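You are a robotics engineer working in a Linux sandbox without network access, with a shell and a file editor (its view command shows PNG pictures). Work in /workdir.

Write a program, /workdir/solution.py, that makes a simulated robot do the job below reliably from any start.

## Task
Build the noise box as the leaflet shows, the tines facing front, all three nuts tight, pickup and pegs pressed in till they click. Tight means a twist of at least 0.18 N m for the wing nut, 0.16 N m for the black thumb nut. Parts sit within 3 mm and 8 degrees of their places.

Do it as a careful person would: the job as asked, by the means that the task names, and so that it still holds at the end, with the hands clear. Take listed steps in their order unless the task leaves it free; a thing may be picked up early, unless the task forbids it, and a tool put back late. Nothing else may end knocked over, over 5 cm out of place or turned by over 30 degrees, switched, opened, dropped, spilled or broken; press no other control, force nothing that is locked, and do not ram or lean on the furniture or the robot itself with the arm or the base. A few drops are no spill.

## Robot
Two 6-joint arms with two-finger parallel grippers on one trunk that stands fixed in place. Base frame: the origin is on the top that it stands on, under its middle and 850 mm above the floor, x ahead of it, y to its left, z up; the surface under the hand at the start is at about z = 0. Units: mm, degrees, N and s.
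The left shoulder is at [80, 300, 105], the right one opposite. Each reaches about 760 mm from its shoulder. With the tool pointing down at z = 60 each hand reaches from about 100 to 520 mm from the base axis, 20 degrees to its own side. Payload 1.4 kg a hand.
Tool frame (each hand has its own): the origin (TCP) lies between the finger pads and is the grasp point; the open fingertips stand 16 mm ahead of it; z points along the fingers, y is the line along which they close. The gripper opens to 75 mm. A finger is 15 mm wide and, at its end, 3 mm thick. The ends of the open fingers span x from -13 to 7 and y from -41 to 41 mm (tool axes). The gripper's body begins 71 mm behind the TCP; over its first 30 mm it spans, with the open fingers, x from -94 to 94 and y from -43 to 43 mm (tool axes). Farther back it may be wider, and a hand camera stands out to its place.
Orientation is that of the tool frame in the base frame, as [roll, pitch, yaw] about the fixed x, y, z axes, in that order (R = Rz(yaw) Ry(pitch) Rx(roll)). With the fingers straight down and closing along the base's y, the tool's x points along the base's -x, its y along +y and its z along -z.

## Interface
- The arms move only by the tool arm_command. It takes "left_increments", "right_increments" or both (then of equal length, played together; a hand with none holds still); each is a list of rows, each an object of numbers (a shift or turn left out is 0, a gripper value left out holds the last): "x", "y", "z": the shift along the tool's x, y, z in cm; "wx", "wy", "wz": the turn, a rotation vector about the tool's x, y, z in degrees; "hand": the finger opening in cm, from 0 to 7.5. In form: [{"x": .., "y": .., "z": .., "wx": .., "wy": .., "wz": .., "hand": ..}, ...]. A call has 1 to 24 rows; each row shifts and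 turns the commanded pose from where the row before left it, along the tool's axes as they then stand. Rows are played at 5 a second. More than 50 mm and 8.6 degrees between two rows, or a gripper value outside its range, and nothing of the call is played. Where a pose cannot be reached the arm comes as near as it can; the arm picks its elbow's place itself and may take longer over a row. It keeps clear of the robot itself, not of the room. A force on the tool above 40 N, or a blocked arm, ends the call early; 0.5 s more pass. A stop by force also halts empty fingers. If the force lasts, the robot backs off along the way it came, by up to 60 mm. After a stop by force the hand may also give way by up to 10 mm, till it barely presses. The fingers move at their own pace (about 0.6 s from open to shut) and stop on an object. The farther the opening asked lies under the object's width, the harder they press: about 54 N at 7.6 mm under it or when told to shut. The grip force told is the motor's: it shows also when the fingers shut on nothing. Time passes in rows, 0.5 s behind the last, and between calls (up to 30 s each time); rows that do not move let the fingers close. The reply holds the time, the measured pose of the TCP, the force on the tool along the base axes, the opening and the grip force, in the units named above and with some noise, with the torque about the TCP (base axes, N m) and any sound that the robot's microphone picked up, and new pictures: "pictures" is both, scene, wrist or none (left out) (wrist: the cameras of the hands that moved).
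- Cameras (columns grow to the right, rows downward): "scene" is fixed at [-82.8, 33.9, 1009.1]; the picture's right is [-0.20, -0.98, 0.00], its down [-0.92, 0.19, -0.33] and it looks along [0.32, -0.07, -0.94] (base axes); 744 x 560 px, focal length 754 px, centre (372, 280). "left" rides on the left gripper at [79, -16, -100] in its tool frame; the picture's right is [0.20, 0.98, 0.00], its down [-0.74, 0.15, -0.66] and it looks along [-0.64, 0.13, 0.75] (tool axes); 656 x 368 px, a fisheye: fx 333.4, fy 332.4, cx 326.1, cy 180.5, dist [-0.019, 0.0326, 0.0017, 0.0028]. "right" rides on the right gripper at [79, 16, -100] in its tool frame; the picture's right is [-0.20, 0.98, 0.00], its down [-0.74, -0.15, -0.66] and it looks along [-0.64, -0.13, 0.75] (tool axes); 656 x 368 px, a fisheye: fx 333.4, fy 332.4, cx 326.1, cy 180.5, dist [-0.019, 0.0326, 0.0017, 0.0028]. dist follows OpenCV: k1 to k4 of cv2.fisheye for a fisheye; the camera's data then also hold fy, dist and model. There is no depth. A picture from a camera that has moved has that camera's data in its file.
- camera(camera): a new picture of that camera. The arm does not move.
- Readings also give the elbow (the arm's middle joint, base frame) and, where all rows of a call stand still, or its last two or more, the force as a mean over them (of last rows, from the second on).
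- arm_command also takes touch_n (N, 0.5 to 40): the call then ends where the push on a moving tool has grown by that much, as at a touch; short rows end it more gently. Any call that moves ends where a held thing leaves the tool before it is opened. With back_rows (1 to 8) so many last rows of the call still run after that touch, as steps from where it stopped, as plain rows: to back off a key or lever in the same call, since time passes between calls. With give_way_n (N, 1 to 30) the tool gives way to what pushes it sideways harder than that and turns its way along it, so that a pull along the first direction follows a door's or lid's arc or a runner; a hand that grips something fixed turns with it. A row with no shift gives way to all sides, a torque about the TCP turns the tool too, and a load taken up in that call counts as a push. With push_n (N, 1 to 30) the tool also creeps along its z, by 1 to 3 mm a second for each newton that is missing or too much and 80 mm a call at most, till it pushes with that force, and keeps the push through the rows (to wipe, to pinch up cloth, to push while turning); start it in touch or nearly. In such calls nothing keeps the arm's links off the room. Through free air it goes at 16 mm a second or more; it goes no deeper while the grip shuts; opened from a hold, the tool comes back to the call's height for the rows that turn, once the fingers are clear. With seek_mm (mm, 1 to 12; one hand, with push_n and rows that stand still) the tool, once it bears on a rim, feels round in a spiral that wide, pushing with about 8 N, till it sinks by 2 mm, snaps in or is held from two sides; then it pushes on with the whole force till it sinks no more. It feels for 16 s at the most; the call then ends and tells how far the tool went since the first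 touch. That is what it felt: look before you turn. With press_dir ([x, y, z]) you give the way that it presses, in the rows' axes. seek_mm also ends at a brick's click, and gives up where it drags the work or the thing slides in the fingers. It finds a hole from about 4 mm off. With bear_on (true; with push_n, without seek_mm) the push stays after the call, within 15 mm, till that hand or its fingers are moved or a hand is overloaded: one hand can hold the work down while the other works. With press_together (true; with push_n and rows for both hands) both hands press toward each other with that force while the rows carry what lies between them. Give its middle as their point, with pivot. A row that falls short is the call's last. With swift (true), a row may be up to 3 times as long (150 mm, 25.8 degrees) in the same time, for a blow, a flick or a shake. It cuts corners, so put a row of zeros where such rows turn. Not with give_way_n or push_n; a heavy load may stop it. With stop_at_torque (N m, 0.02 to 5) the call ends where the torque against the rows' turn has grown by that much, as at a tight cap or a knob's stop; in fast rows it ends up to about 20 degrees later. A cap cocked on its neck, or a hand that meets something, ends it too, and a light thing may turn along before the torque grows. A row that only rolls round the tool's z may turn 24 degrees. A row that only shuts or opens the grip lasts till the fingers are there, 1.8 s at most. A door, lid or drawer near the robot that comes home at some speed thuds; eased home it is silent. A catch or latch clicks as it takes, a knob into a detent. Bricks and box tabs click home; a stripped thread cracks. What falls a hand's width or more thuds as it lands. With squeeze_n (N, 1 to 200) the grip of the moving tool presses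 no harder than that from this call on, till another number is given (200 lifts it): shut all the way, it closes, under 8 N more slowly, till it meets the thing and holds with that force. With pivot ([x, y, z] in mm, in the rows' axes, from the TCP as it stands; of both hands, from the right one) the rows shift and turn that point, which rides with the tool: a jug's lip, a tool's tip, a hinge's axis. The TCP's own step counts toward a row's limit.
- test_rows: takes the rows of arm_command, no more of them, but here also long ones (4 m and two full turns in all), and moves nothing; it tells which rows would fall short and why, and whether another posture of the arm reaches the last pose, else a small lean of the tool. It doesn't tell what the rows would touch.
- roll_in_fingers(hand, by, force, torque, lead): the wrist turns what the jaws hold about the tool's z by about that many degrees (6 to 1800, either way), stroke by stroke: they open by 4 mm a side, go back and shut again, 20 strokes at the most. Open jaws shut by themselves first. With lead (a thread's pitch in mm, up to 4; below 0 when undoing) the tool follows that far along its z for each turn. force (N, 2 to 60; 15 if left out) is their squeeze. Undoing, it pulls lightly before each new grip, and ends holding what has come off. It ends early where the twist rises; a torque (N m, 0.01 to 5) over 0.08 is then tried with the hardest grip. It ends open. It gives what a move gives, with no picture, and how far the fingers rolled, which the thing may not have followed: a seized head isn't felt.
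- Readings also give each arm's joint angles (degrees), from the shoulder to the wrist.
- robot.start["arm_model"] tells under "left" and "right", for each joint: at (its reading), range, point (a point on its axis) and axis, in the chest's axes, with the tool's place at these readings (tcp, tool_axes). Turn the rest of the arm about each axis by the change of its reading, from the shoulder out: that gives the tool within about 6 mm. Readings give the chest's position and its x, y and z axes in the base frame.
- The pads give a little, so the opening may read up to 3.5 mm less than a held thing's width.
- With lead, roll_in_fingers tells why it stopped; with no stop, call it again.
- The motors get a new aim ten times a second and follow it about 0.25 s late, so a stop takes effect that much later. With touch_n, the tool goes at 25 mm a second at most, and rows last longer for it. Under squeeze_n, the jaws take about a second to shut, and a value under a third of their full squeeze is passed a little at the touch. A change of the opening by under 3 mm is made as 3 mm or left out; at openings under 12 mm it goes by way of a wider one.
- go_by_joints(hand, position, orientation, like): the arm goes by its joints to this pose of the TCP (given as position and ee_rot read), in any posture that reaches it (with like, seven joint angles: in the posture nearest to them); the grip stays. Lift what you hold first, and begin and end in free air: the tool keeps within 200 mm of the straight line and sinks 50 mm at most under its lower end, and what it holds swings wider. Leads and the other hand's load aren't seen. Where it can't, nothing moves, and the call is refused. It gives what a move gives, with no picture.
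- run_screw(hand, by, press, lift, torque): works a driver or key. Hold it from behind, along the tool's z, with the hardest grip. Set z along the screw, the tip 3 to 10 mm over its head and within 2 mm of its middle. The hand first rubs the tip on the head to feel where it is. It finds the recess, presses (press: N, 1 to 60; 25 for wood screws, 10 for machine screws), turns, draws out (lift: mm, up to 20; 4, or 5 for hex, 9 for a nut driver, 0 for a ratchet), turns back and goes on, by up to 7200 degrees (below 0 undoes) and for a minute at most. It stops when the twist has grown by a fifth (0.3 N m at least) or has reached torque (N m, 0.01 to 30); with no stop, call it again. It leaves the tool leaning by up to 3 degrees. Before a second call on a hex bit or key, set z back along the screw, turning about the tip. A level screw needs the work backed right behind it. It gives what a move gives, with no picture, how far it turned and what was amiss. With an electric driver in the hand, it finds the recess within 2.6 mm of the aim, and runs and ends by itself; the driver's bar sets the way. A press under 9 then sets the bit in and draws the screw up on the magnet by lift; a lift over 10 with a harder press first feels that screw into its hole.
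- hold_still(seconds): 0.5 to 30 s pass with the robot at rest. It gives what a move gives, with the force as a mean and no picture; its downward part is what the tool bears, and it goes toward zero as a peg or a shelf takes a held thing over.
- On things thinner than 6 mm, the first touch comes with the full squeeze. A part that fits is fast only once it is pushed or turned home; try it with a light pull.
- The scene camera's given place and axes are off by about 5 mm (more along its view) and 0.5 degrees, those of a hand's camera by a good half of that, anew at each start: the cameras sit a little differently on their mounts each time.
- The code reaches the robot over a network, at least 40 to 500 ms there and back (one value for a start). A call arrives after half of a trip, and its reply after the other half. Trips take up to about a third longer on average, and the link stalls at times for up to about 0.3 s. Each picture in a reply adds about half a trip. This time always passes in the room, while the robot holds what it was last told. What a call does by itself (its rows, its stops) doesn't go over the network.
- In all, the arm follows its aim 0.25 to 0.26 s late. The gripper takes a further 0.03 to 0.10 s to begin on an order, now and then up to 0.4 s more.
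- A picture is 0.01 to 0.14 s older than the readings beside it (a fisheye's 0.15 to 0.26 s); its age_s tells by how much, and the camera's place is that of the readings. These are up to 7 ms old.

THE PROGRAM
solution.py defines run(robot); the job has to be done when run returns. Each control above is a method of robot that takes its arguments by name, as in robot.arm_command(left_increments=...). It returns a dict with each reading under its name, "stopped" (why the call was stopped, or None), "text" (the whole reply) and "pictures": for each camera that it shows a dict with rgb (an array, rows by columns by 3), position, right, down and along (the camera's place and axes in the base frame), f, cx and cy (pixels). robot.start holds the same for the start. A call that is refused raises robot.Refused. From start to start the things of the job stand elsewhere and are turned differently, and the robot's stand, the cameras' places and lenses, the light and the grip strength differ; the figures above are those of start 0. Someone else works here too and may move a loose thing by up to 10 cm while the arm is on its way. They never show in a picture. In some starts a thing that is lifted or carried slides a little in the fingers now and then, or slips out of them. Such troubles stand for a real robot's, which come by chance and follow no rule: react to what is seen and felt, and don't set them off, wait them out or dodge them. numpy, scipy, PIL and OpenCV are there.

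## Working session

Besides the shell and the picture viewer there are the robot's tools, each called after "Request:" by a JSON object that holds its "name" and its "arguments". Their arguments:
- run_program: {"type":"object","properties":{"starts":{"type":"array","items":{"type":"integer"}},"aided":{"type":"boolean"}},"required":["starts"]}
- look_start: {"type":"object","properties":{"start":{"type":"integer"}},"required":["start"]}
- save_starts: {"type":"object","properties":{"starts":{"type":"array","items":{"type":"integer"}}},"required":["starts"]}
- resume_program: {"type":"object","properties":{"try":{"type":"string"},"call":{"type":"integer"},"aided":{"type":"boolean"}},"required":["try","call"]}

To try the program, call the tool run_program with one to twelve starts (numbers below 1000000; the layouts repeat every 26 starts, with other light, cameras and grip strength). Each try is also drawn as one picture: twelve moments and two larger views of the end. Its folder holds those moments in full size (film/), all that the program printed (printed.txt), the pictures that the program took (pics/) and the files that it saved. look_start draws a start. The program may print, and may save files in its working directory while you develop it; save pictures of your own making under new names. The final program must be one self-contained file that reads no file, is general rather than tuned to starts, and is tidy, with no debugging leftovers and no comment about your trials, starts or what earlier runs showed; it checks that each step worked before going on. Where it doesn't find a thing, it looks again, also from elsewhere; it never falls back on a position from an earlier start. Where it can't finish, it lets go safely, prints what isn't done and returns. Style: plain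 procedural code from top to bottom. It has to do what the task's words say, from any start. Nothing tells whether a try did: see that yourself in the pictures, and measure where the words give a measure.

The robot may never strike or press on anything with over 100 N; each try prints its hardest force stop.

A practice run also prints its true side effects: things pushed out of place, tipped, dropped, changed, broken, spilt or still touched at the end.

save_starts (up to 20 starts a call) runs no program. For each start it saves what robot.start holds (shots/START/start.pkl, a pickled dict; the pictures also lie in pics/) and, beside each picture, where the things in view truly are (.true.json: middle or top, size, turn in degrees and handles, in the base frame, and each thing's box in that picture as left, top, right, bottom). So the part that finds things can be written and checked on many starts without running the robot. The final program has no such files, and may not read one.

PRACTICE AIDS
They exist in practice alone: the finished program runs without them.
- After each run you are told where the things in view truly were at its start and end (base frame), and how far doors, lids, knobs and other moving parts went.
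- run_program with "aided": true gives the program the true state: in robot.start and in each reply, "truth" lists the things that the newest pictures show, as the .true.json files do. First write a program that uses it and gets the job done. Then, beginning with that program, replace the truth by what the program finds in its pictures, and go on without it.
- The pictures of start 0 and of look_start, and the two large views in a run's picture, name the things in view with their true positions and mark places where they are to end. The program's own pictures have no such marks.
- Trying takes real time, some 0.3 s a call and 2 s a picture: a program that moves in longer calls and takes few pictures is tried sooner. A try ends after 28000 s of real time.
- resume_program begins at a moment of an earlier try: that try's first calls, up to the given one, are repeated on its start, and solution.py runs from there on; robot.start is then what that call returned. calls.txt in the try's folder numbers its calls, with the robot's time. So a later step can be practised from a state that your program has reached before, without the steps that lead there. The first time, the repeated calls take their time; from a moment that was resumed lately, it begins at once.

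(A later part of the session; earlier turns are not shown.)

Request:
{"name": "run_program", "arguments": {"starts": [130,131,132,133,134,135,136,137,138,139,140,141], "aided": true}}

```text
start 130: the program ran to its end; ended at 391 s after 179 calls; force stops 0; side effects: none; picture: runs/030_start130/film.png
truly, at the start (base frame, mm): noise box body middle [208.0, -22.0, 55.0], turned -92.0 degrees; walnut bridge middle [323.0, -348.0, 5.0], turned -50.0 degrees; tine comb middle [361.0, 123.0, 5.0], turned -69.0 degrees; long black sleeve middle [152.0, -227.0, 15.0], turned -116.0 degrees; large bell middle [167.0, -288.0, 12.0], turned -103.0 degrees; short white sleeve middle [205.0, -225.0, 11.0], turned -102.0 degrees; small bell middle [447.0, -238.0, 10.0], turned -80.0 degrees; wing nut middle [390.0, -24.0, 9.0], turned -53.0 degrees; wing nut middle [376.0, -71.0, 9.0], turned 29.0 degrees; orange pickup middle [387.0, -169.0, 11.0], turned -111.0 degrees; black thumb nut middle [314.0, -214.0, 5.0], turned -69.0 degrees; short spring peg middle [220.0, 186.0, 36.0], turned -69.0 degrees; long spring peg middle [245.0, 242.0, 50.0], turned -69.0 degrees; red tone peg middle [163.0, 211.0, 35.0], turned -69.0 degrees; yellow tone peg middle [261.0, 201.0, 43.0], turned -69.0 degrees; green tone peg middle [179.0, 170.0, 51.0], turned -69.0 degrees
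truly, at the end (base frame, mm): noise box body middle [208.0, -22.0, 55.0], turned -92.0 degrees; walnut bridge middle [323.0, -348.0, 5.0], turned -50.0 degrees; tine comb middle [361.0, 123.0, 5.0], turned -69.0 degrees; long black sleeve middle [152.0, -227.0, 15.0], turned -116.0 degrees; large bell middle [167.0, -288.0, 12.0], turned -103.0 degrees; short white sleeve middle [221.0, -215.0, 7.0], turned -91.0 degrees; small bell middle [447.0, -238.0, 10.0], turned -80.0 degrees; wing nut middle [423.0, 31.0, 7.0], turned 55.0 degrees; wing nut middle [376.0, -71.0, 9.0], turned 29.0 degrees; orange pickup middle [387.0, -169.0, 11.0], turned -111.0 degrees; black thumb nut middle [282.0, -311.0, 11.0], turned 40.0 degrees; short spring peg middle [237.0, 158.0, 8.0], turned -72.0 degrees; long spring peg middle [245.0, 242.0, 50.0], turned -69.0 degrees; red tone peg middle [163.0, 211.0, 35.0], turned -69.0 degrees; yellow tone peg middle [209.0, 146.0, 18.0], turned 107.0 degrees; green tone peg middle [179.0, 169.0, 51.0], turned -68.0 degrees
short white sleeve [221.0, -215.0, 7.0] 90; wing nut [423.0, 31.0, 7.0] 90; black thumb nut [282.0, -311.0, 11.0] 90; short spring peg [237.0, 158.0, 8.0] 90; yellow tone peg [209.0, 146.0, 18.0] 108;

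start 131: the program ran to its end; ended at 350 s after 174 calls; force stops 0; side effects: none; picture: runs/030_start131/film.png
truly, at the start (base frame, mm): noise box body middle [247.0, 0.0, 55.0], turned -80.0 degrees; walnut bridge middle [400.0, -281.0, 5.0], turned -103.0 degrees; tine comb middle [396.0, 85.0, 5.0], turned -90.0 degrees; long black sleeve middle [170.0, -202.0, 15.0], turned -70.0 degrees; large bell middle [181.0, -279.0, 12.0], turned -118.0 degrees; short white sleeve middle [204.0, -184.0, 11.0], turned -89.0 degrees; small bell middle [281.0, -283.0, 10.0], turned -125.0 degrees; wing nut middle [405.0, -14.0, 9.0], turned -19.0 degrees; wing nut middle [397.0, -96.0, 9.0], turned 23.0 degrees; orange pickup middle [418.0, -168.0, 11.0], turned -74.0 degrees; black thumb nut middle [300.0, -173.0, 5.0], turned -104.0 degrees; short spring peg middle [229.0, 222.0, 36.0], turned -113.0 degrees; long spring peg middle [287.0, 246.0, 50.0], turned -113.0 degrees; red tone peg middle [206.0, 280.0, 35.0], turned -113.0 degrees; yellow tone peg middle [270.0, 205.0, 43.0], turned -113.0 degrees; green tone peg middle [188.0, 239.0, 51.0], turned -113.0 degrees
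truly, at the end (base frame, mm): noise box body middle [247.0, 0.0, 55.0], turned -80.0 degrees; walnut bridge middle [400.0, -281.0, 5.0], turned -103.0 degrees; tine comb middle [430.0, 23.0, 5.0], turned -82.0 degrees; long black sleeve middle [170.0, -202.0, 15.0], turned -70.0 degrees; large bell middle [181.0, -279.0, 12.0], turned -118.0 degrees; short white sleeve middle [204.0, -173.0, 11.0], turned -88.0 degrees; small bell middle [281.0, -283.0, 10.0], turned -125.0 degrees; wing nut middle [382.0, -71.0, 9.0], turned -108.0 degrees; wing nut middle [397.0, -96.0, 9.0], turned 23.0 degrees; orange pickup middle [418.0, -168.0, 11.0], turned -74.0 degrees; black thumb nut middle [300.0, -173.0, 5.0], turned -104.0 degrees; short spring peg middle [229.0, 222.0, 36.0], turned -113.0 degrees; long spring peg middle [247.0, 147.0, 8.0], turned -71.0 degrees; red tone peg middle [206.0, 280.0, 35.0], turned -113.0 degrees; yellow tone peg middle [270.0, 205.0, 43.0], turned -113.0 degrees; green tone peg middle [238.0, 235.0, 25.0], turned -95.0 degrees
tine comb [430.0, 23.0, 5.0] 180; wing nut [382.0, -71.0, 9.0] 180; long spring peg [247.0, 147.0, 8.0] 90; green tone peg [238.0, 235.0, 25.0] 89;

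start 132: the program ran to its end; ended at 383 s after 178 calls; force stops 0; side effects: none; picture: runs/030_start132/film.png
truly, at the start (base frame, mm): noise box body middle [276.0, -30.0, 55.0], turned -92.0 degrees; walnut bridge middle [493.0, -288.0, 5.0], turned -92.0 degrees; tine comb middle [438.0, 61.0, 5.0], turned -71.0 degrees; long black sleeve middle [131.0, -81.0, 15.0], turned -124.0 degrees; large bell middle [164.0, -256.0, 12.0], turned -113.0 degrees; short white sleeve middle [242.0, -254.0, 11.0], turned -117.0 degrees; small bell middle [376.0, -276.0, 10.0], turned -91.0 degrees; wing nut middle [438.0, -41.0, 9.0], turned -2.0 degrees; wing nut middle [403.0, -97.0, 9.0], turned 10.0 degrees; orange pickup middle [429.0, -164.0, 11.0], turned -85.0 degrees; black thumb nut middle [459.0, -103.0, 5.0], turned -100.0 degrees; short spring peg middle [359.0, 209.0, 36.0], turned -95.0 degrees; long spring peg middle [407.0, 249.0, 50.0], turned -95.0 degrees; red tone peg middle [319.0, 257.0, 35.0], turned -95.0 degrees; yellow tone peg middle [403.0, 205.0, 43.0], turned -95.0 degrees; green tone peg middle [315.0, 213.0, 51.0], turned -95.0 degrees
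truly, at the end (base frame, mm): noise box body middle [276.0, -30.0, 55.0], turned -92.0 degrees; walnut bridge middle [493.0, -288.0, 5.0], turned -92.0 degrees; tine comb middle [438.0, 61.0, 5.0], turned -71.0 degrees; large bell middle [155.0, -312.0, 12.0], turned -116.0 degrees; small bell middle [376.0, -276.0, 10.0], turned -91.0 degrees; wing nut middle [498.0, -42.0, 9.0], turned -180.0 degrees; wing nut middle [403.0, -97.0, 9.0], turned 10.0 degrees; orange pickup middle [429.0, -164.0, 11.0], turned -85.0 degrees; black thumb nut middle [459.0, -103.0, 5.0], turned -100.0 degrees; short spring peg middle [359.0, 209.0, 36.0], turned -95.0 degrees; long spring peg middle [408.0, 250.0, 50.0], turned -97.0 degrees; red tone peg middle [319.0, 257.0, 35.0], turned -95.0 degrees; yellow tone peg middle [403.0, 205.0, 43.0], turned -95.0 degrees; green tone peg middle [315.0, 214.0, 51.0], turned -95.0 degrees; blue tone peg middle [378.0, 209.0, 22.0], turned 135.0 degrees; wooden peg rack middle [361.0, 231.0, 9.0], turned -95.0 degrees
wing nut [498.0, -42.0, 9.0] 180; blue tone peg [378.0, 209.0, 22.0] 95;

start 133: the program ran to its end; ended at 344 s after 172 calls; force stops 0; side effects: none; picture: runs/030_start133/film.png
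truly, at the start (base frame, mm): noise box body middle [232.0, 4.0, 55.0], turned -98.0 degrees; walnut bridge middle [408.0, -264.0, 5.0], turned -112.0 degrees; tine comb middle [404.0, 125.0, 5.0], turned -71.0 degrees; long black sleeve middle [89.0, -121.0, 15.0], turned -70.0 degrees; large bell middle [217.0, -316.0, 12.0], turned -125.0 degrees; short white sleeve middle [231.0, -246.0, 11.0], turned -97.0 degrees; small bell middle [339.0, -266.0, 10.0], turned -88.0 degrees; wing nut middle [417.0, 24.0, 9.0], turned -34.0 degrees; wing nut middle [402.0, -62.0, 9.0], turned 11.0 degrees; orange pickup middle [409.0, -145.0, 11.0], turned -88.0 degrees; black thumb nut middle [363.0, -166.0, 5.0], turned -82.0 degrees; short spring peg middle [239.0, 231.0, 36.0], turned -86.0 degrees; long spring peg middle [279.0, 277.0, 50.0], turned -86.0 degrees; red tone peg middle [192.0, 272.0, 35.0], turned -86.0 degrees; yellow tone peg middle [282.0, 233.0, 43.0], turned -86.0 degrees; green tone peg middle [195.0, 228.0, 51.0], turned -86.0 degrees
truly, at the end (base frame, mm): noise box body middle [232.0, 4.0, 55.0], turned -98.0 degrees; walnut bridge middle [408.0, -264.0, 5.0], turned -112.0 degrees; tine comb middle [404.0, 125.0, 5.0], turned -71.0 degrees; long black sleeve middle [97.0, -90.0, 7.0], turned -17.0 degrees; large bell middle [217.0, -316.0, 12.0], turned -125.0 degrees; short white sleeve middle [231.0, -246.0, 11.0], turned -97.0 degrees; small bell middle [304.0, -267.0, 10.0], turned -89.0 degrees; wing nut middle [429.0, -36.0, 9.0], turned 101.0 degrees; wing nut middle [402.0, -62.0, 9.0], turned 11.0 degrees; orange pickup middle [409.0, -145.0, 11.0], turned -88.0 degrees; black thumb nut middle [363.0, -166.0, 5.0], turned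 -82.0 degrees; short spring peg middle [246.0, 179.0, 8.0], turned -26.0 degrees; long spring peg middle [279.0, 277.0, 50.0], turned -86.0 degrees; red tone peg middle [192.0, 271.0, 35.0], turned -86.0 degrees; yellow tone peg middle [300.0, 187.0, 15.0], turned 139.0 degrees; green tone peg middle [195.0, 228.0, 51.0], turned -86.0 degrees
long black sleeve [97.0, -90.0, 7.0] 90; small bell [304.0, -267.0, 10.0] 180; wing nut [429.0, -36.0, 9.0] 180; short spring peg [246.0, 179.0, 8.0] 90; yellow tone peg [300.0, 187.0, 15.0] 103;

start 134: the program ran to its end; ended at 413 s after 186 calls; force stops 0; side effects: none; picture: runs/030_start134/film.png
truly, at the start (base frame, mm): noise box body middle [199.0, -18.0, 55.0], turned -83.0 degrees; walnut bridge middle [397.0, -292.0, 5.0], turned -68.0 degrees; tine comb middle [391.0, 135.0, 5.0], turned -97.0 degrees; long black sleeve middle [146.0, -232.0, 15.0], turned -80.0 degrees; large bell middle [215.0, -334.0, 12.0], turned -102.0 degrees; short white sleeve middle [360.0, -95.0, 11.0], turned -84.0 degrees; small bell middle [327.0, -314.0, 10.0], turned -74.0 degrees; wing nut middle [350.0, 27.0, 9.0], turned -17.0 degrees; wing nut middle [344.0, -41.0, 9.0], turned -18.0 degrees; orange pickup middle [393.0, -148.0, 11.0], turned -69.0 degrees; black thumb nut middle [218.0, -255.0, 5.0], turned -87.0 degrees; short spring peg middle [247.0, 237.0, 36.0], turned -89.0 degrees; long spring peg middle [291.0, 281.0, 50.0], turned -89.0 degrees; red tone peg middle [203.0, 280.0, 35.0], turned -89.0 degrees; yellow tone peg middle [291.0, 237.0, 43.0], turned -89.0 degrees; green tone peg middle [203.0, 236.0, 51.0], turned -89.0 degrees
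truly, at the end (base frame, mm): noise box body middle [199.0, -18.0, 55.0], turned -83.0 degrees; walnut bridge middle [397.0, -292.0, 5.0], turned -68.0 degrees; tine comb middle [391.0, 135.0, 5.0], turned -97.0 degrees; long black sleeve middle [146.0, -232.0, 15.0], turned -80.0 degrees; large bell middle [215.0, -334.0, 12.0], turned -102.0 degrees; short white sleeve middle [354.0, -100.0, 11.0], turned -84.0 degrees; small bell middle [327.0, -314.0, 10.0], turned -74.0 degrees; wing nut middle [350.0, 27.0, 9.0], turned -17.0 degrees; wing nut middle [320.0, -100.0, 9.0], turned -108.0 degrees; orange pickup middle [320.0, -189.0, 11.0], turned -70.0 degrees; black thumb nut middle [218.0, -255.0, 5.0], turned -87.0 degrees; short spring peg middle [247.0, 237.0, 36.0], turned -90.0 degrees; long spring peg middle [345.0, 260.0, 16.0], turned -120.0 degrees; red tone peg middle [203.0, 280.0, 35.0], turned -90.0 degrees; yellow tone peg middle [291.0, 237.0, 43.0], turned -90.0 degrees; green tone peg middle [241.0, 168.0, 7.0], turned 37.0 degrees
wing nut [320.0, -100.0, 9.0] 180; long spring peg [345.0, 260.0, 16.0] 100; green tone peg [241.0, 168.0, 7.0] 89;

start 135: the program ran to its end; ended at 385 s after 173 calls; force stops 0; side effects: none; picture: runs/030_start135/film.png
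truly, at the start (base frame, mm): noise box body middle [260.0, -25.0, 55.0], turned -90.0 degrees; walnut bridge middle [389.0, -339.0, 5.0], turned -77.0 degrees; tine comb middle [426.0, 91.0, 5.0], turned -65.0 degrees; long black sleeve middle [357.0, -197.0, 15.0], turned -126.0 degrees; large bell middle [162.0, -258.0, 12.0], turned -89.0 degrees; short white sleeve middle [394.0, -202.0, 11.0], turned -96.0 degrees; small bell middle [501.0, -238.0, 10.0], turned -74.0 degrees; wing nut middle [391.0, -5.0, 9.0], turned -30.0 degrees; wing nut middle [430.0, -99.0, 9.0], turned 39.0 degrees; orange pickup middle [430.0, -155.0, 11.0], turned -92.0 degrees; black thumb nut middle [280.0, -258.0, 5.0], turned -59.0 degrees; short spring peg middle [231.0, 157.0, 36.0], turned -79.0 degrees; long spring peg middle [266.0, 209.0, 50.0], turned -79.0 degrees; red tone peg middle [179.0, 192.0, 35.0], turned -79.0 degrees; yellow tone peg middle [274.0, 166.0, 43.0], turned -79.0 degrees; green tone peg middle [188.0, 149.0, 51.0], turned -79.0 degrees
truly, at the end (base frame, mm): noise box body middle [260.0, -25.0, 55.0], turned -90.0 degrees; walnut bridge middle [379.0, -396.0, 5.0], turned -39.0 degrees; tine comb middle [426.0, 91.0, 5.0], turned -65.0 degrees; long black sleeve middle [357.0, -197.0, 15.0], turned -126.0 degrees; large bell middle [162.0, -258.0, 12.0], turned -89.0 degrees; short white sleeve middle [402.0, -209.0, 7.0], turned -132.0 degrees; small bell middle [501.0, -238.0, 10.0], turned -74.0 degrees; wing nut middle [366.0, -47.0, 9.0], turned 66.0 degrees; wing nut middle [430.0, -99.0, 9.0], turned 39.0 degrees; orange pickup middle [430.0, -155.0, 11.0], turned -92.0 degrees; black thumb nut middle [280.0, -258.0, 5.0], turned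 -59.0 degrees; short spring peg middle [231.0, 157.0, 36.0], turned -79.0 degrees; long spring peg middle [267.0, 209.0, 50.0], turned -80.0 degrees; red tone peg middle [157.0, 310.0, 7.0], turned -45.0 degrees; yellow tone peg middle [274.0, 165.0, 43.0], turned -80.0 degrees; green tone peg middle [188.0, 149.0, 51.0], turned -79.0 degrees
short white sleeve [402.0, -209.0, 7.0] 90; red tone peg [157.0, 310.0, 7.0] 88;

start 136: the program ran to its end; ended at 359 s after 175 calls; force stops 0; side effects: none; picture: runs/030_start136/film.png
truly, at the start (base frame, mm): noise box body middle [272.0, 15.0, 55.0], turned -90.0 degrees; walnut bridge middle [431.0, -280.0, 5.0], turned -90.0 degrees; tine comb middle [449.0, 58.0, 5.0], turned -89.0 degrees; long black sleeve middle [264.0, -177.0, 15.0], turned -119.0 degrees; large bell middle [166.0, -298.0, 12.0], turned -84.0 degrees; short white sleeve middle [196.0, -204.0, 11.0], turned -65.0 degrees; small bell middle [338.0, -284.0, 10.0], turned -104.0 degrees; wing nut middle [402.0, -33.0, 9.0], turned -7.0 degrees; wing nut middle [463.0, -25.0, 9.0], turned 36.0 degrees; orange pickup middle [383.0, -163.0, 11.0], turned -70.0 degrees; black thumb nut middle [272.0, -279.0, 5.0], turned -130.0 degrees; short spring peg middle [363.0, 203.0, 36.0], turned -75.0 degrees; long spring peg middle [392.0, 258.0, 51.0], turned -75.0 degrees; red tone peg middle [309.0, 234.0, 35.0], turned -75.0 degrees; yellow tone peg middle [406.0, 214.0, 43.0], turned -75.0 degrees; green tone peg middle [321.0, 191.0, 51.0], turned -75.0 degrees
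truly, at the end (base frame, mm): noise box body middle [272.0, 15.0, 55.0], turned -90.0 degrees; walnut bridge middle [431.0, -280.0, 5.0], turned -90.0 degrees; tine comb middle [449.0, 59.0, 5.0], turned -89.0 degrees; long black sleeve middle [268.0, -173.0, 15.0], turned -118.0 degrees; large bell middle [166.0, -298.0, 12.0], turned -84.0 degrees; short white sleeve middle [196.0, -204.0, 11.0], turned -65.0 degrees; small bell middle [338.0, -284.0, 10.0], turned -104.0 degrees; wing nut middle [402.0, -33.0, 9.0], turned -7.0 degrees; wing nut middle [460.0, -15.0, 9.0], turned 80.0 degrees; orange pickup middle [383.0, -163.0, 11.0], turned -70.0 degrees; black thumb nut middle [337.0, -131.0, 11.0], turned 170.0 degrees; short spring peg middle [364.0, 203.0, 36.0], turned -75.0 degrees; long spring peg middle [394.0, 257.0, 50.0], turned -76.0 degrees; red tone peg middle [309.0, 234.0, 35.0], turned -75.0 degrees; yellow tone peg middle [401.0, 189.0, 19.0], turned 104.0 degrees; green tone peg middle [321.0, 192.0, 51.0], turned -75.0 degrees
short spring the short spring is not seen in the fingers
black thumb nut [337.0, -131.0, 11.0] 90; yellow tone peg [401.0, 189.0, 19.0] 110;

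start 137: the program ran to its end; ended at 346 s after 173 calls; force stops 0; side effects: none; picture: runs/030_start137/film.png
truly, at the start (base frame, mm): noise box body middle [197.0, -7.0, 55.0], turned -74.0 degrees; walnut bridge middle [348.0, -293.0, 5.0], turned -89.0 degrees; tine comb middle [392.0, 127.0, 5.0], turned -92.0 degrees; large bell middle [195.0, -314.0, 12.0], turned -93.0 degrees; small bell middle [284.0, -350.0, 10.0], turned -115.0 degrees; wing nut middle [387.0, -11.0, 9.0], turned 15.0 degrees; wing nut middle [380.0, -104.0, 9.0], turned -18.0 degrees; orange pickup middle [392.0, -161.0, 11.0], turned -81.0 degrees; black thumb nut middle [297.0, -251.0, 5.0], turned -84.0 degrees; short spring peg middle [305.0, 227.0, 36.0], turned -89.0 degrees; long spring peg middle [348.0, 272.0, 50.0], turned -89.0 degrees; red tone peg middle [260.0, 270.0, 35.0], turned -89.0 degrees; yellow tone peg middle [349.0, 228.0, 43.0], turned -89.0 degrees; green tone peg middle [261.0, 226.0, 51.0], turned -89.0 degrees; blue tone peg middle [304.0, 271.0, 59.0], turned -89.0 degrees; wooden peg rack middle [304.0, 249.0, 9.0], turned -89.0 degrees
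truly, at the end (base frame, mm): noise box body middle [197.0, -7.0, 55.0], turned -74.0 degrees; walnut bridge middle [348.0, -293.0, 5.0], turned -89.0 degrees; tine comb middle [431.0, 189.0, 5.0], turned -149.0 degrees; large bell middle [195.0, -314.0, 12.0], turned -93.0 degrees; small bell middle [284.0, -350.0, 10.0], turned -115.0 degrees; wing nut middle [387.0, -11.0, 9.0], turned 15.0 degrees; wing nut middle [354.0, -49.0, 9.0], turned 117.0 degrees; orange pickup middle [392.0, -161.0, 11.0], turned -81.0 degrees; short spring peg middle [305.0, 227.0, 36.0], turned -89.0 degrees; long spring peg middle [330.0, 221.0, 26.0], turned -21.0 degrees; red tone peg middle [260.0, 270.0, 35.0], turned -89.0 degrees; yellow tone peg middle [349.0, 228.0, 43.0], turned -89.0 degrees; green tone peg middle [294.0, 164.0, 7.0], turned -139.0 degrees; blue tone peg middle [304.0, 271.0, 59.0], turned -89.0 degrees; wooden peg rack middle [304.0, 249.0, 9.0], turned -89.0 degrees; used carbon filter middle [477.0, 460.0, 104.0]
long black sleeve [202.0, -200.0, 7.0] 90; wing nut [354.0, -49.0, 9.0] 180; long spring peg [330.0, 221.0, 26.0] 91; green tone peg [294.0, 164.0, 7.0] 89;

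start 138: the program ran to its end; ended at 364 s after 173 calls; force stops 0; side effects: none; picture: runs/030_start138/film.png
truly, at the start (base frame, mm): noise box body middle [209.0, -39.0, 55.0], turned -74.0 degrees; walnut bridge middle [384.0, -291.0, 5.0], turned -106.0 degrees; tine comb middle [391.0, 60.0, 5.0], turned -83.0 degrees; long black sleeve middle [171.0, -216.0, 15.0], turned -98.0 degrees; large bell middle [188.0, -283.0, 12.0], turned -110.0 degrees; short white sleeve middle [277.0, -241.0, 11.0], turned -64.0 degrees; small bell middle [294.0, -292.0, 10.0], turned -100.0 degrees; wing nut middle [362.0, -35.0, 9.0], turned 13.0 degrees; wing nut middle [417.0, -105.0, 9.0], turned 0.0 degrees; orange pickup middle [415.0, -179.0, 11.0], turned -81.0 degrees; black thumb nut middle [359.0, -204.0, 5.0], turned -77.0 degrees; short spring peg middle [244.0, 182.0, 36.0], turned -79.0 degrees; long spring peg middle [278.0, 233.0, 50.0], turned -79.0 degrees; red tone peg middle [192.0, 216.0, 35.0], turned -79.0 degrees; yellow tone peg middle [287.0, 190.0, 43.0], turned -79.0 degrees; green tone peg middle [201.0, 173.0, 51.0], turned -79.0 degrees
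truly, at the end (base frame, mm): noise box body middle [209.0, -39.0, 55.0], turned -74.0 degrees; walnut bridge middle [384.0, -291.0, 5.0], turned -106.0 degrees; tine comb middle [391.0, 60.0, 5.0], turned -83.0 degrees; long black sleeve middle [171.0, -216.0, 15.0], turned -98.0 degrees; large bell middle [189.0, -283.0, 12.0], turned -110.0 degrees; short white sleeve middle [274.0, -228.0, 11.0], turned -61.0 degrees; small bell middle [294.0, -292.0, 10.0], turned -100.0 degrees; wing nut middle [443.0, -100.0, 7.0], turned -4.0 degrees; wing nut middle [416.0, -105.0, 9.0], turned -1.0 degrees; orange pickup middle [415.0, -179.0, 11.0], turned -81.0 degrees; black thumb nut middle [359.0, -204.0, 5.0], turned -77.0 degrees; short spring peg middle [244.0, 181.0, 36.0], turned -79.0 degrees; long spring peg middle [278.0, 233.0, 50.0], turned -79.0 degrees; red tone peg middle [221.0, 179.0, 25.0], turned -140.0 degrees; yellow tone peg middle [287.0, 190.0, 43.0], turned -79.0 degrees; green tone peg middle [201.0, 173.0, 51.0], turned -80.0 degrees
wing nut [443.0, -100.0, 7.0] 90; red tone peg [221.0, 179.0, 25.0] 88;

start 139: the program ran to its end; ended at 408 s after 183 calls; force stops 0; side effects: none; picture: runs/030_start139/film.png
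truly, at the start (base frame, mm): noise box body middle [221.0, -40.0, 55.0], turned -105.0 degrees; walnut bridge middle [461.0, -271.0, 5.0], turned -75.0 degrees; tine comb middle [394.0, 68.0, 5.0], turned -87.0 degrees; long black sleeve middle [69.0, -119.0, 15.0], turned -108.0 degrees; large bell middle [189.0, -305.0, 12.0], turned -112.0 degrees; short white sleeve middle [239.0, -213.0, 11.0], turned -110.0 degrees; small bell middle [327.0, -279.0, 10.0], turned -111.0 degrees; wing nut middle [411.0, -52.0, 9.0], turned -20.0 degrees; wing nut middle [390.0, -90.0, 9.0], turned 10.0 degrees; orange pickup middle [384.0, -136.0, 11.0], turned -82.0 degrees; black thumb nut middle [370.0, -219.0, 5.0], turned -112.0 degrees; short spring peg middle [210.0, 181.0, 36.0], turned -97.0 degrees; long spring peg middle [259.0, 219.0, 50.0], turned -97.0 degrees; red tone peg middle [172.0, 230.0, 35.0], turned -97.0 degrees; yellow tone peg middle [254.0, 176.0, 43.0], turned -97.0 degrees; green tone peg middle [166.0, 187.0, 51.0], turned -97.0 degrees
truly, at the end (base frame, mm): noise box body middle [221.0, -40.0, 55.0], turned -105.0 degrees; walnut bridge middle [461.0, -271.0, 5.0], turned -75.0 degrees; tine comb middle [394.0, 68.0, 5.0], turned -87.0 degrees; long black sleeve middle [69.0, -119.0, 15.0], turned -108.0 degrees; large bell middle [189.0, -305.0, 12.0], turned -112.0 degrees; short white sleeve middle [232.0, -208.0, 11.0], turned -108.0 degrees; small bell middle [294.0, -289.0, 10.0], turned -37.0 degrees; wing nut middle [411.0, -52.0, 9.0], turned -20.0 degrees; wing nut middle [375.0, -27.0, 9.0], turned 100.0 degrees; orange pickup middle [384.0, -136.0, 11.0], turned -82.0 degrees; black thumb nut middle [370.0, -219.0, 5.0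], turned -112.0 degrees; short spring peg middle [241.0, 130.0, 8.0], turned -144.0 degrees; long spring peg middle [259.0, 219.0, 50.0], turned -97.0 degrees; red tone peg middle [172.0, 230.0, 35.0], turned -97.0 degrees; yellow tone peg middle [264.0, 127.0, 15.0], turned -162.0 degrees; green tone peg middle [166.0, 187.0, 51.0], turned -97.0 degrees
small bell [294.0, -289.0, 10.0] 180; wing nut [375.0, -27.0, 9.0] 180; short spring peg [241.0, 130.0, 8.0] 90; yellow tone peg [264.0, 127.0, 15.0] 103;

start 140: the program ran to its end; ended at 379 s after 172 calls; force stops 0; side effects: none; picture: runs/030_start140/film.png
truly, at the start (base frame, mm): noise box body middle [203.0, -25.0, 55.0], turned -76.0 degrees; walnut bridge middle [389.0, -296.0, 5.0], turned -83.0 degrees; tine comb middle [369.0, 86.0, 5.0], turned -95.0 degrees; long black sleeve middle [165.0, -240.0, 15.0], turned -68.0 degrees; large bell middle [228.0, -328.0, 12.0], turned -81.0 degrees; short white sleeve middle [241.0, -247.0, 11.0], turned -110.0 degrees; small bell middle [333.0, -340.0, 10.0], turned -104.0 degrees; wing nut middle [399.0, -8.0, 9.0], turned 9.0 degrees; wing nut middle [411.0, -121.0, 9.0], turned -15.0 degrees; orange pickup middle [386.0, -189.0, 11.0], turned -64.0 degrees; black thumb nut middle [310.0, -200.0, 5.0], turned -85.0 degrees; short spring peg middle [325.0, 172.0, 36.0], turned -91.0 degrees; long spring peg middle [370.0, 215.0, 50.0], turned -91.0 degrees; red tone peg middle [282.0, 216.0, 35.0], turned -91.0 degrees; yellow tone peg middle [369.0, 171.0, 43.0], turned -91.0 degrees; green tone peg middle [281.0, 172.0, 51.0], turned -91.0 degrees
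truly, at the end (base frame, mm): noise box body middle [203.0, -25.0, 55.0], turned -76.0 degrees; walnut bridge middle [389.0, -296.0, 5.0], turned -83.0 degrees; tine comb middle [369.0, 86.0, 5.0], turned -95.0 degrees; long black sleeve middle [167.0, -220.0, 15.0], turned -68.0 degrees; large bell middle [228.0, -328.0, 12.0], turned -81.0 degrees; short white sleeve middle [241.0, -247.0, 11.0], turned -110.0 degrees; small bell middle [333.0, -340.0, 10.0], turned -104.0 degrees; wing nut middle [450.0, 1.0, 9.0], turned 10.0 degrees; wing nut middle [411.0, -121.0, 9.0], turned -15.0 degrees; orange pickup middle [298.0, -213.0, 11.0], turned -40.0 degrees; black thumb nut middle [304.0, -185.0, 5.0], turned -85.0 degrees; short spring peg middle [325.0, 172.0, 36.0], turned -91.0 degrees; long spring peg middle [352.0, 169.0, 26.0], turned 154.0 degrees; red tone peg middle [282.0, 216.0, 35.0], turned -91.0 degrees; yellow tone peg middle [370.0, 170.0, 43.0], turned -90.0 degrees; green tone peg middle [263.0, 117.0, 38.0], turned -84.0 degrees
wing nut [450.0, 1.0, 9.0] 8; long spring peg [352.0, 169.0, 26.0] 91; green tone peg [263.0, 117.0, 38.0] 67;

start 141: the program ran to its end; ended at 350 s after 172 calls; force stops 0; side effects: none; picture: runs/030_start141/film.png
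truly, at the start (base frame, mm): noise box body middle [196.0, -32.0, 55.0], turned -114.0 degrees; walnut bridge middle [397.0, -288.0, 5.0], turned -89.0 degrees; tine comb middle [412.0, 116.0, 5.0], turned -106.0 degrees; long black sleeve middle [190.0, -226.0, 15.0], turned -94.0 degrees; large bell middle [159.0, -315.0, 12.0], turned -71.0 degrees; short white sleeve middle [365.0, -145.0, 11.0], turned -94.0 degrees; small bell middle [251.0, -272.0, 10.0], turned -89.0 degrees; wing nut middle [430.0, -27.0, 9.0], turned -23.0 degrees; wing nut middle [397.0, -87.0, 9.0], turned 8.0 degrees; orange pickup middle [394.0, -187.0, 11.0], turned -98.0 degrees; black thumb nut middle [338.0, -227.0, 5.0], turned -115.0 degrees; short spring peg middle [282.0, 193.0, 36.0], turned -75.0 degrees; long spring peg middle [313.0, 247.0, 50.0], turned -75.0 degrees; red tone peg middle [228.0, 224.0, 35.0], turned -75.0 degrees; yellow tone peg middle [324.0, 204.0, 43.0], turned -75.0 degrees; green tone peg middle [239.0, 181.0, 51.0], turned -75.0 degrees
truly, at the end (base frame, mm): noise box body middle [196.0, -32.0, 55.0], turned -114.0 degrees; walnut bridge middle [424.0, -291.0, 5.0], turned -180.0 degrees; tine comb middle [412.0, 116.0, 5.0], turned -106.0 degrees; long black sleeve middle [172.0, -201.0, 7.0], turned 165.0 degrees; large bell middle [159.0, -315.0, 12.0], turned -71.0 degrees; short white sleeve middle [365.0, -145.0, 11.0], turned -94.0 degrees; small bell middle [251.0, -272.0, 10.0], turned -89.0 degrees; wing nut middle [399.0, 36.0, 9.0], turned 112.0 degrees; wing nut middle [397.0, -87.0, 9.0], turned 8.0 degrees; orange pickup middle [394.0, -187.0, 11.0], turned -98.0 degrees; black thumb nut middle [338.0, -227.0, 5.0],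 turned -115.0 degrees; short spring peg middle [282.0, 193.0, 36.0], turned -75.0 degrees; long spring peg middle [313.0, 247.0, 50.0], turned -75.0 degrees; red tone peg middle [252.0, 189.0, 25.0], turned -138.0 degrees; yellow tone peg middle [324.0, 204.0, 43.0], turned -75.0 degrees; green tone peg middle [240.0, 181.0, 51.0], turned -75.0 degrees
long black sleeve [172.0, -201.0, 7.0] 90; wing nut [399.0, 36.0, 9.0] 180; red tone peg [252.0, 189.0, 25.0] 88;
```

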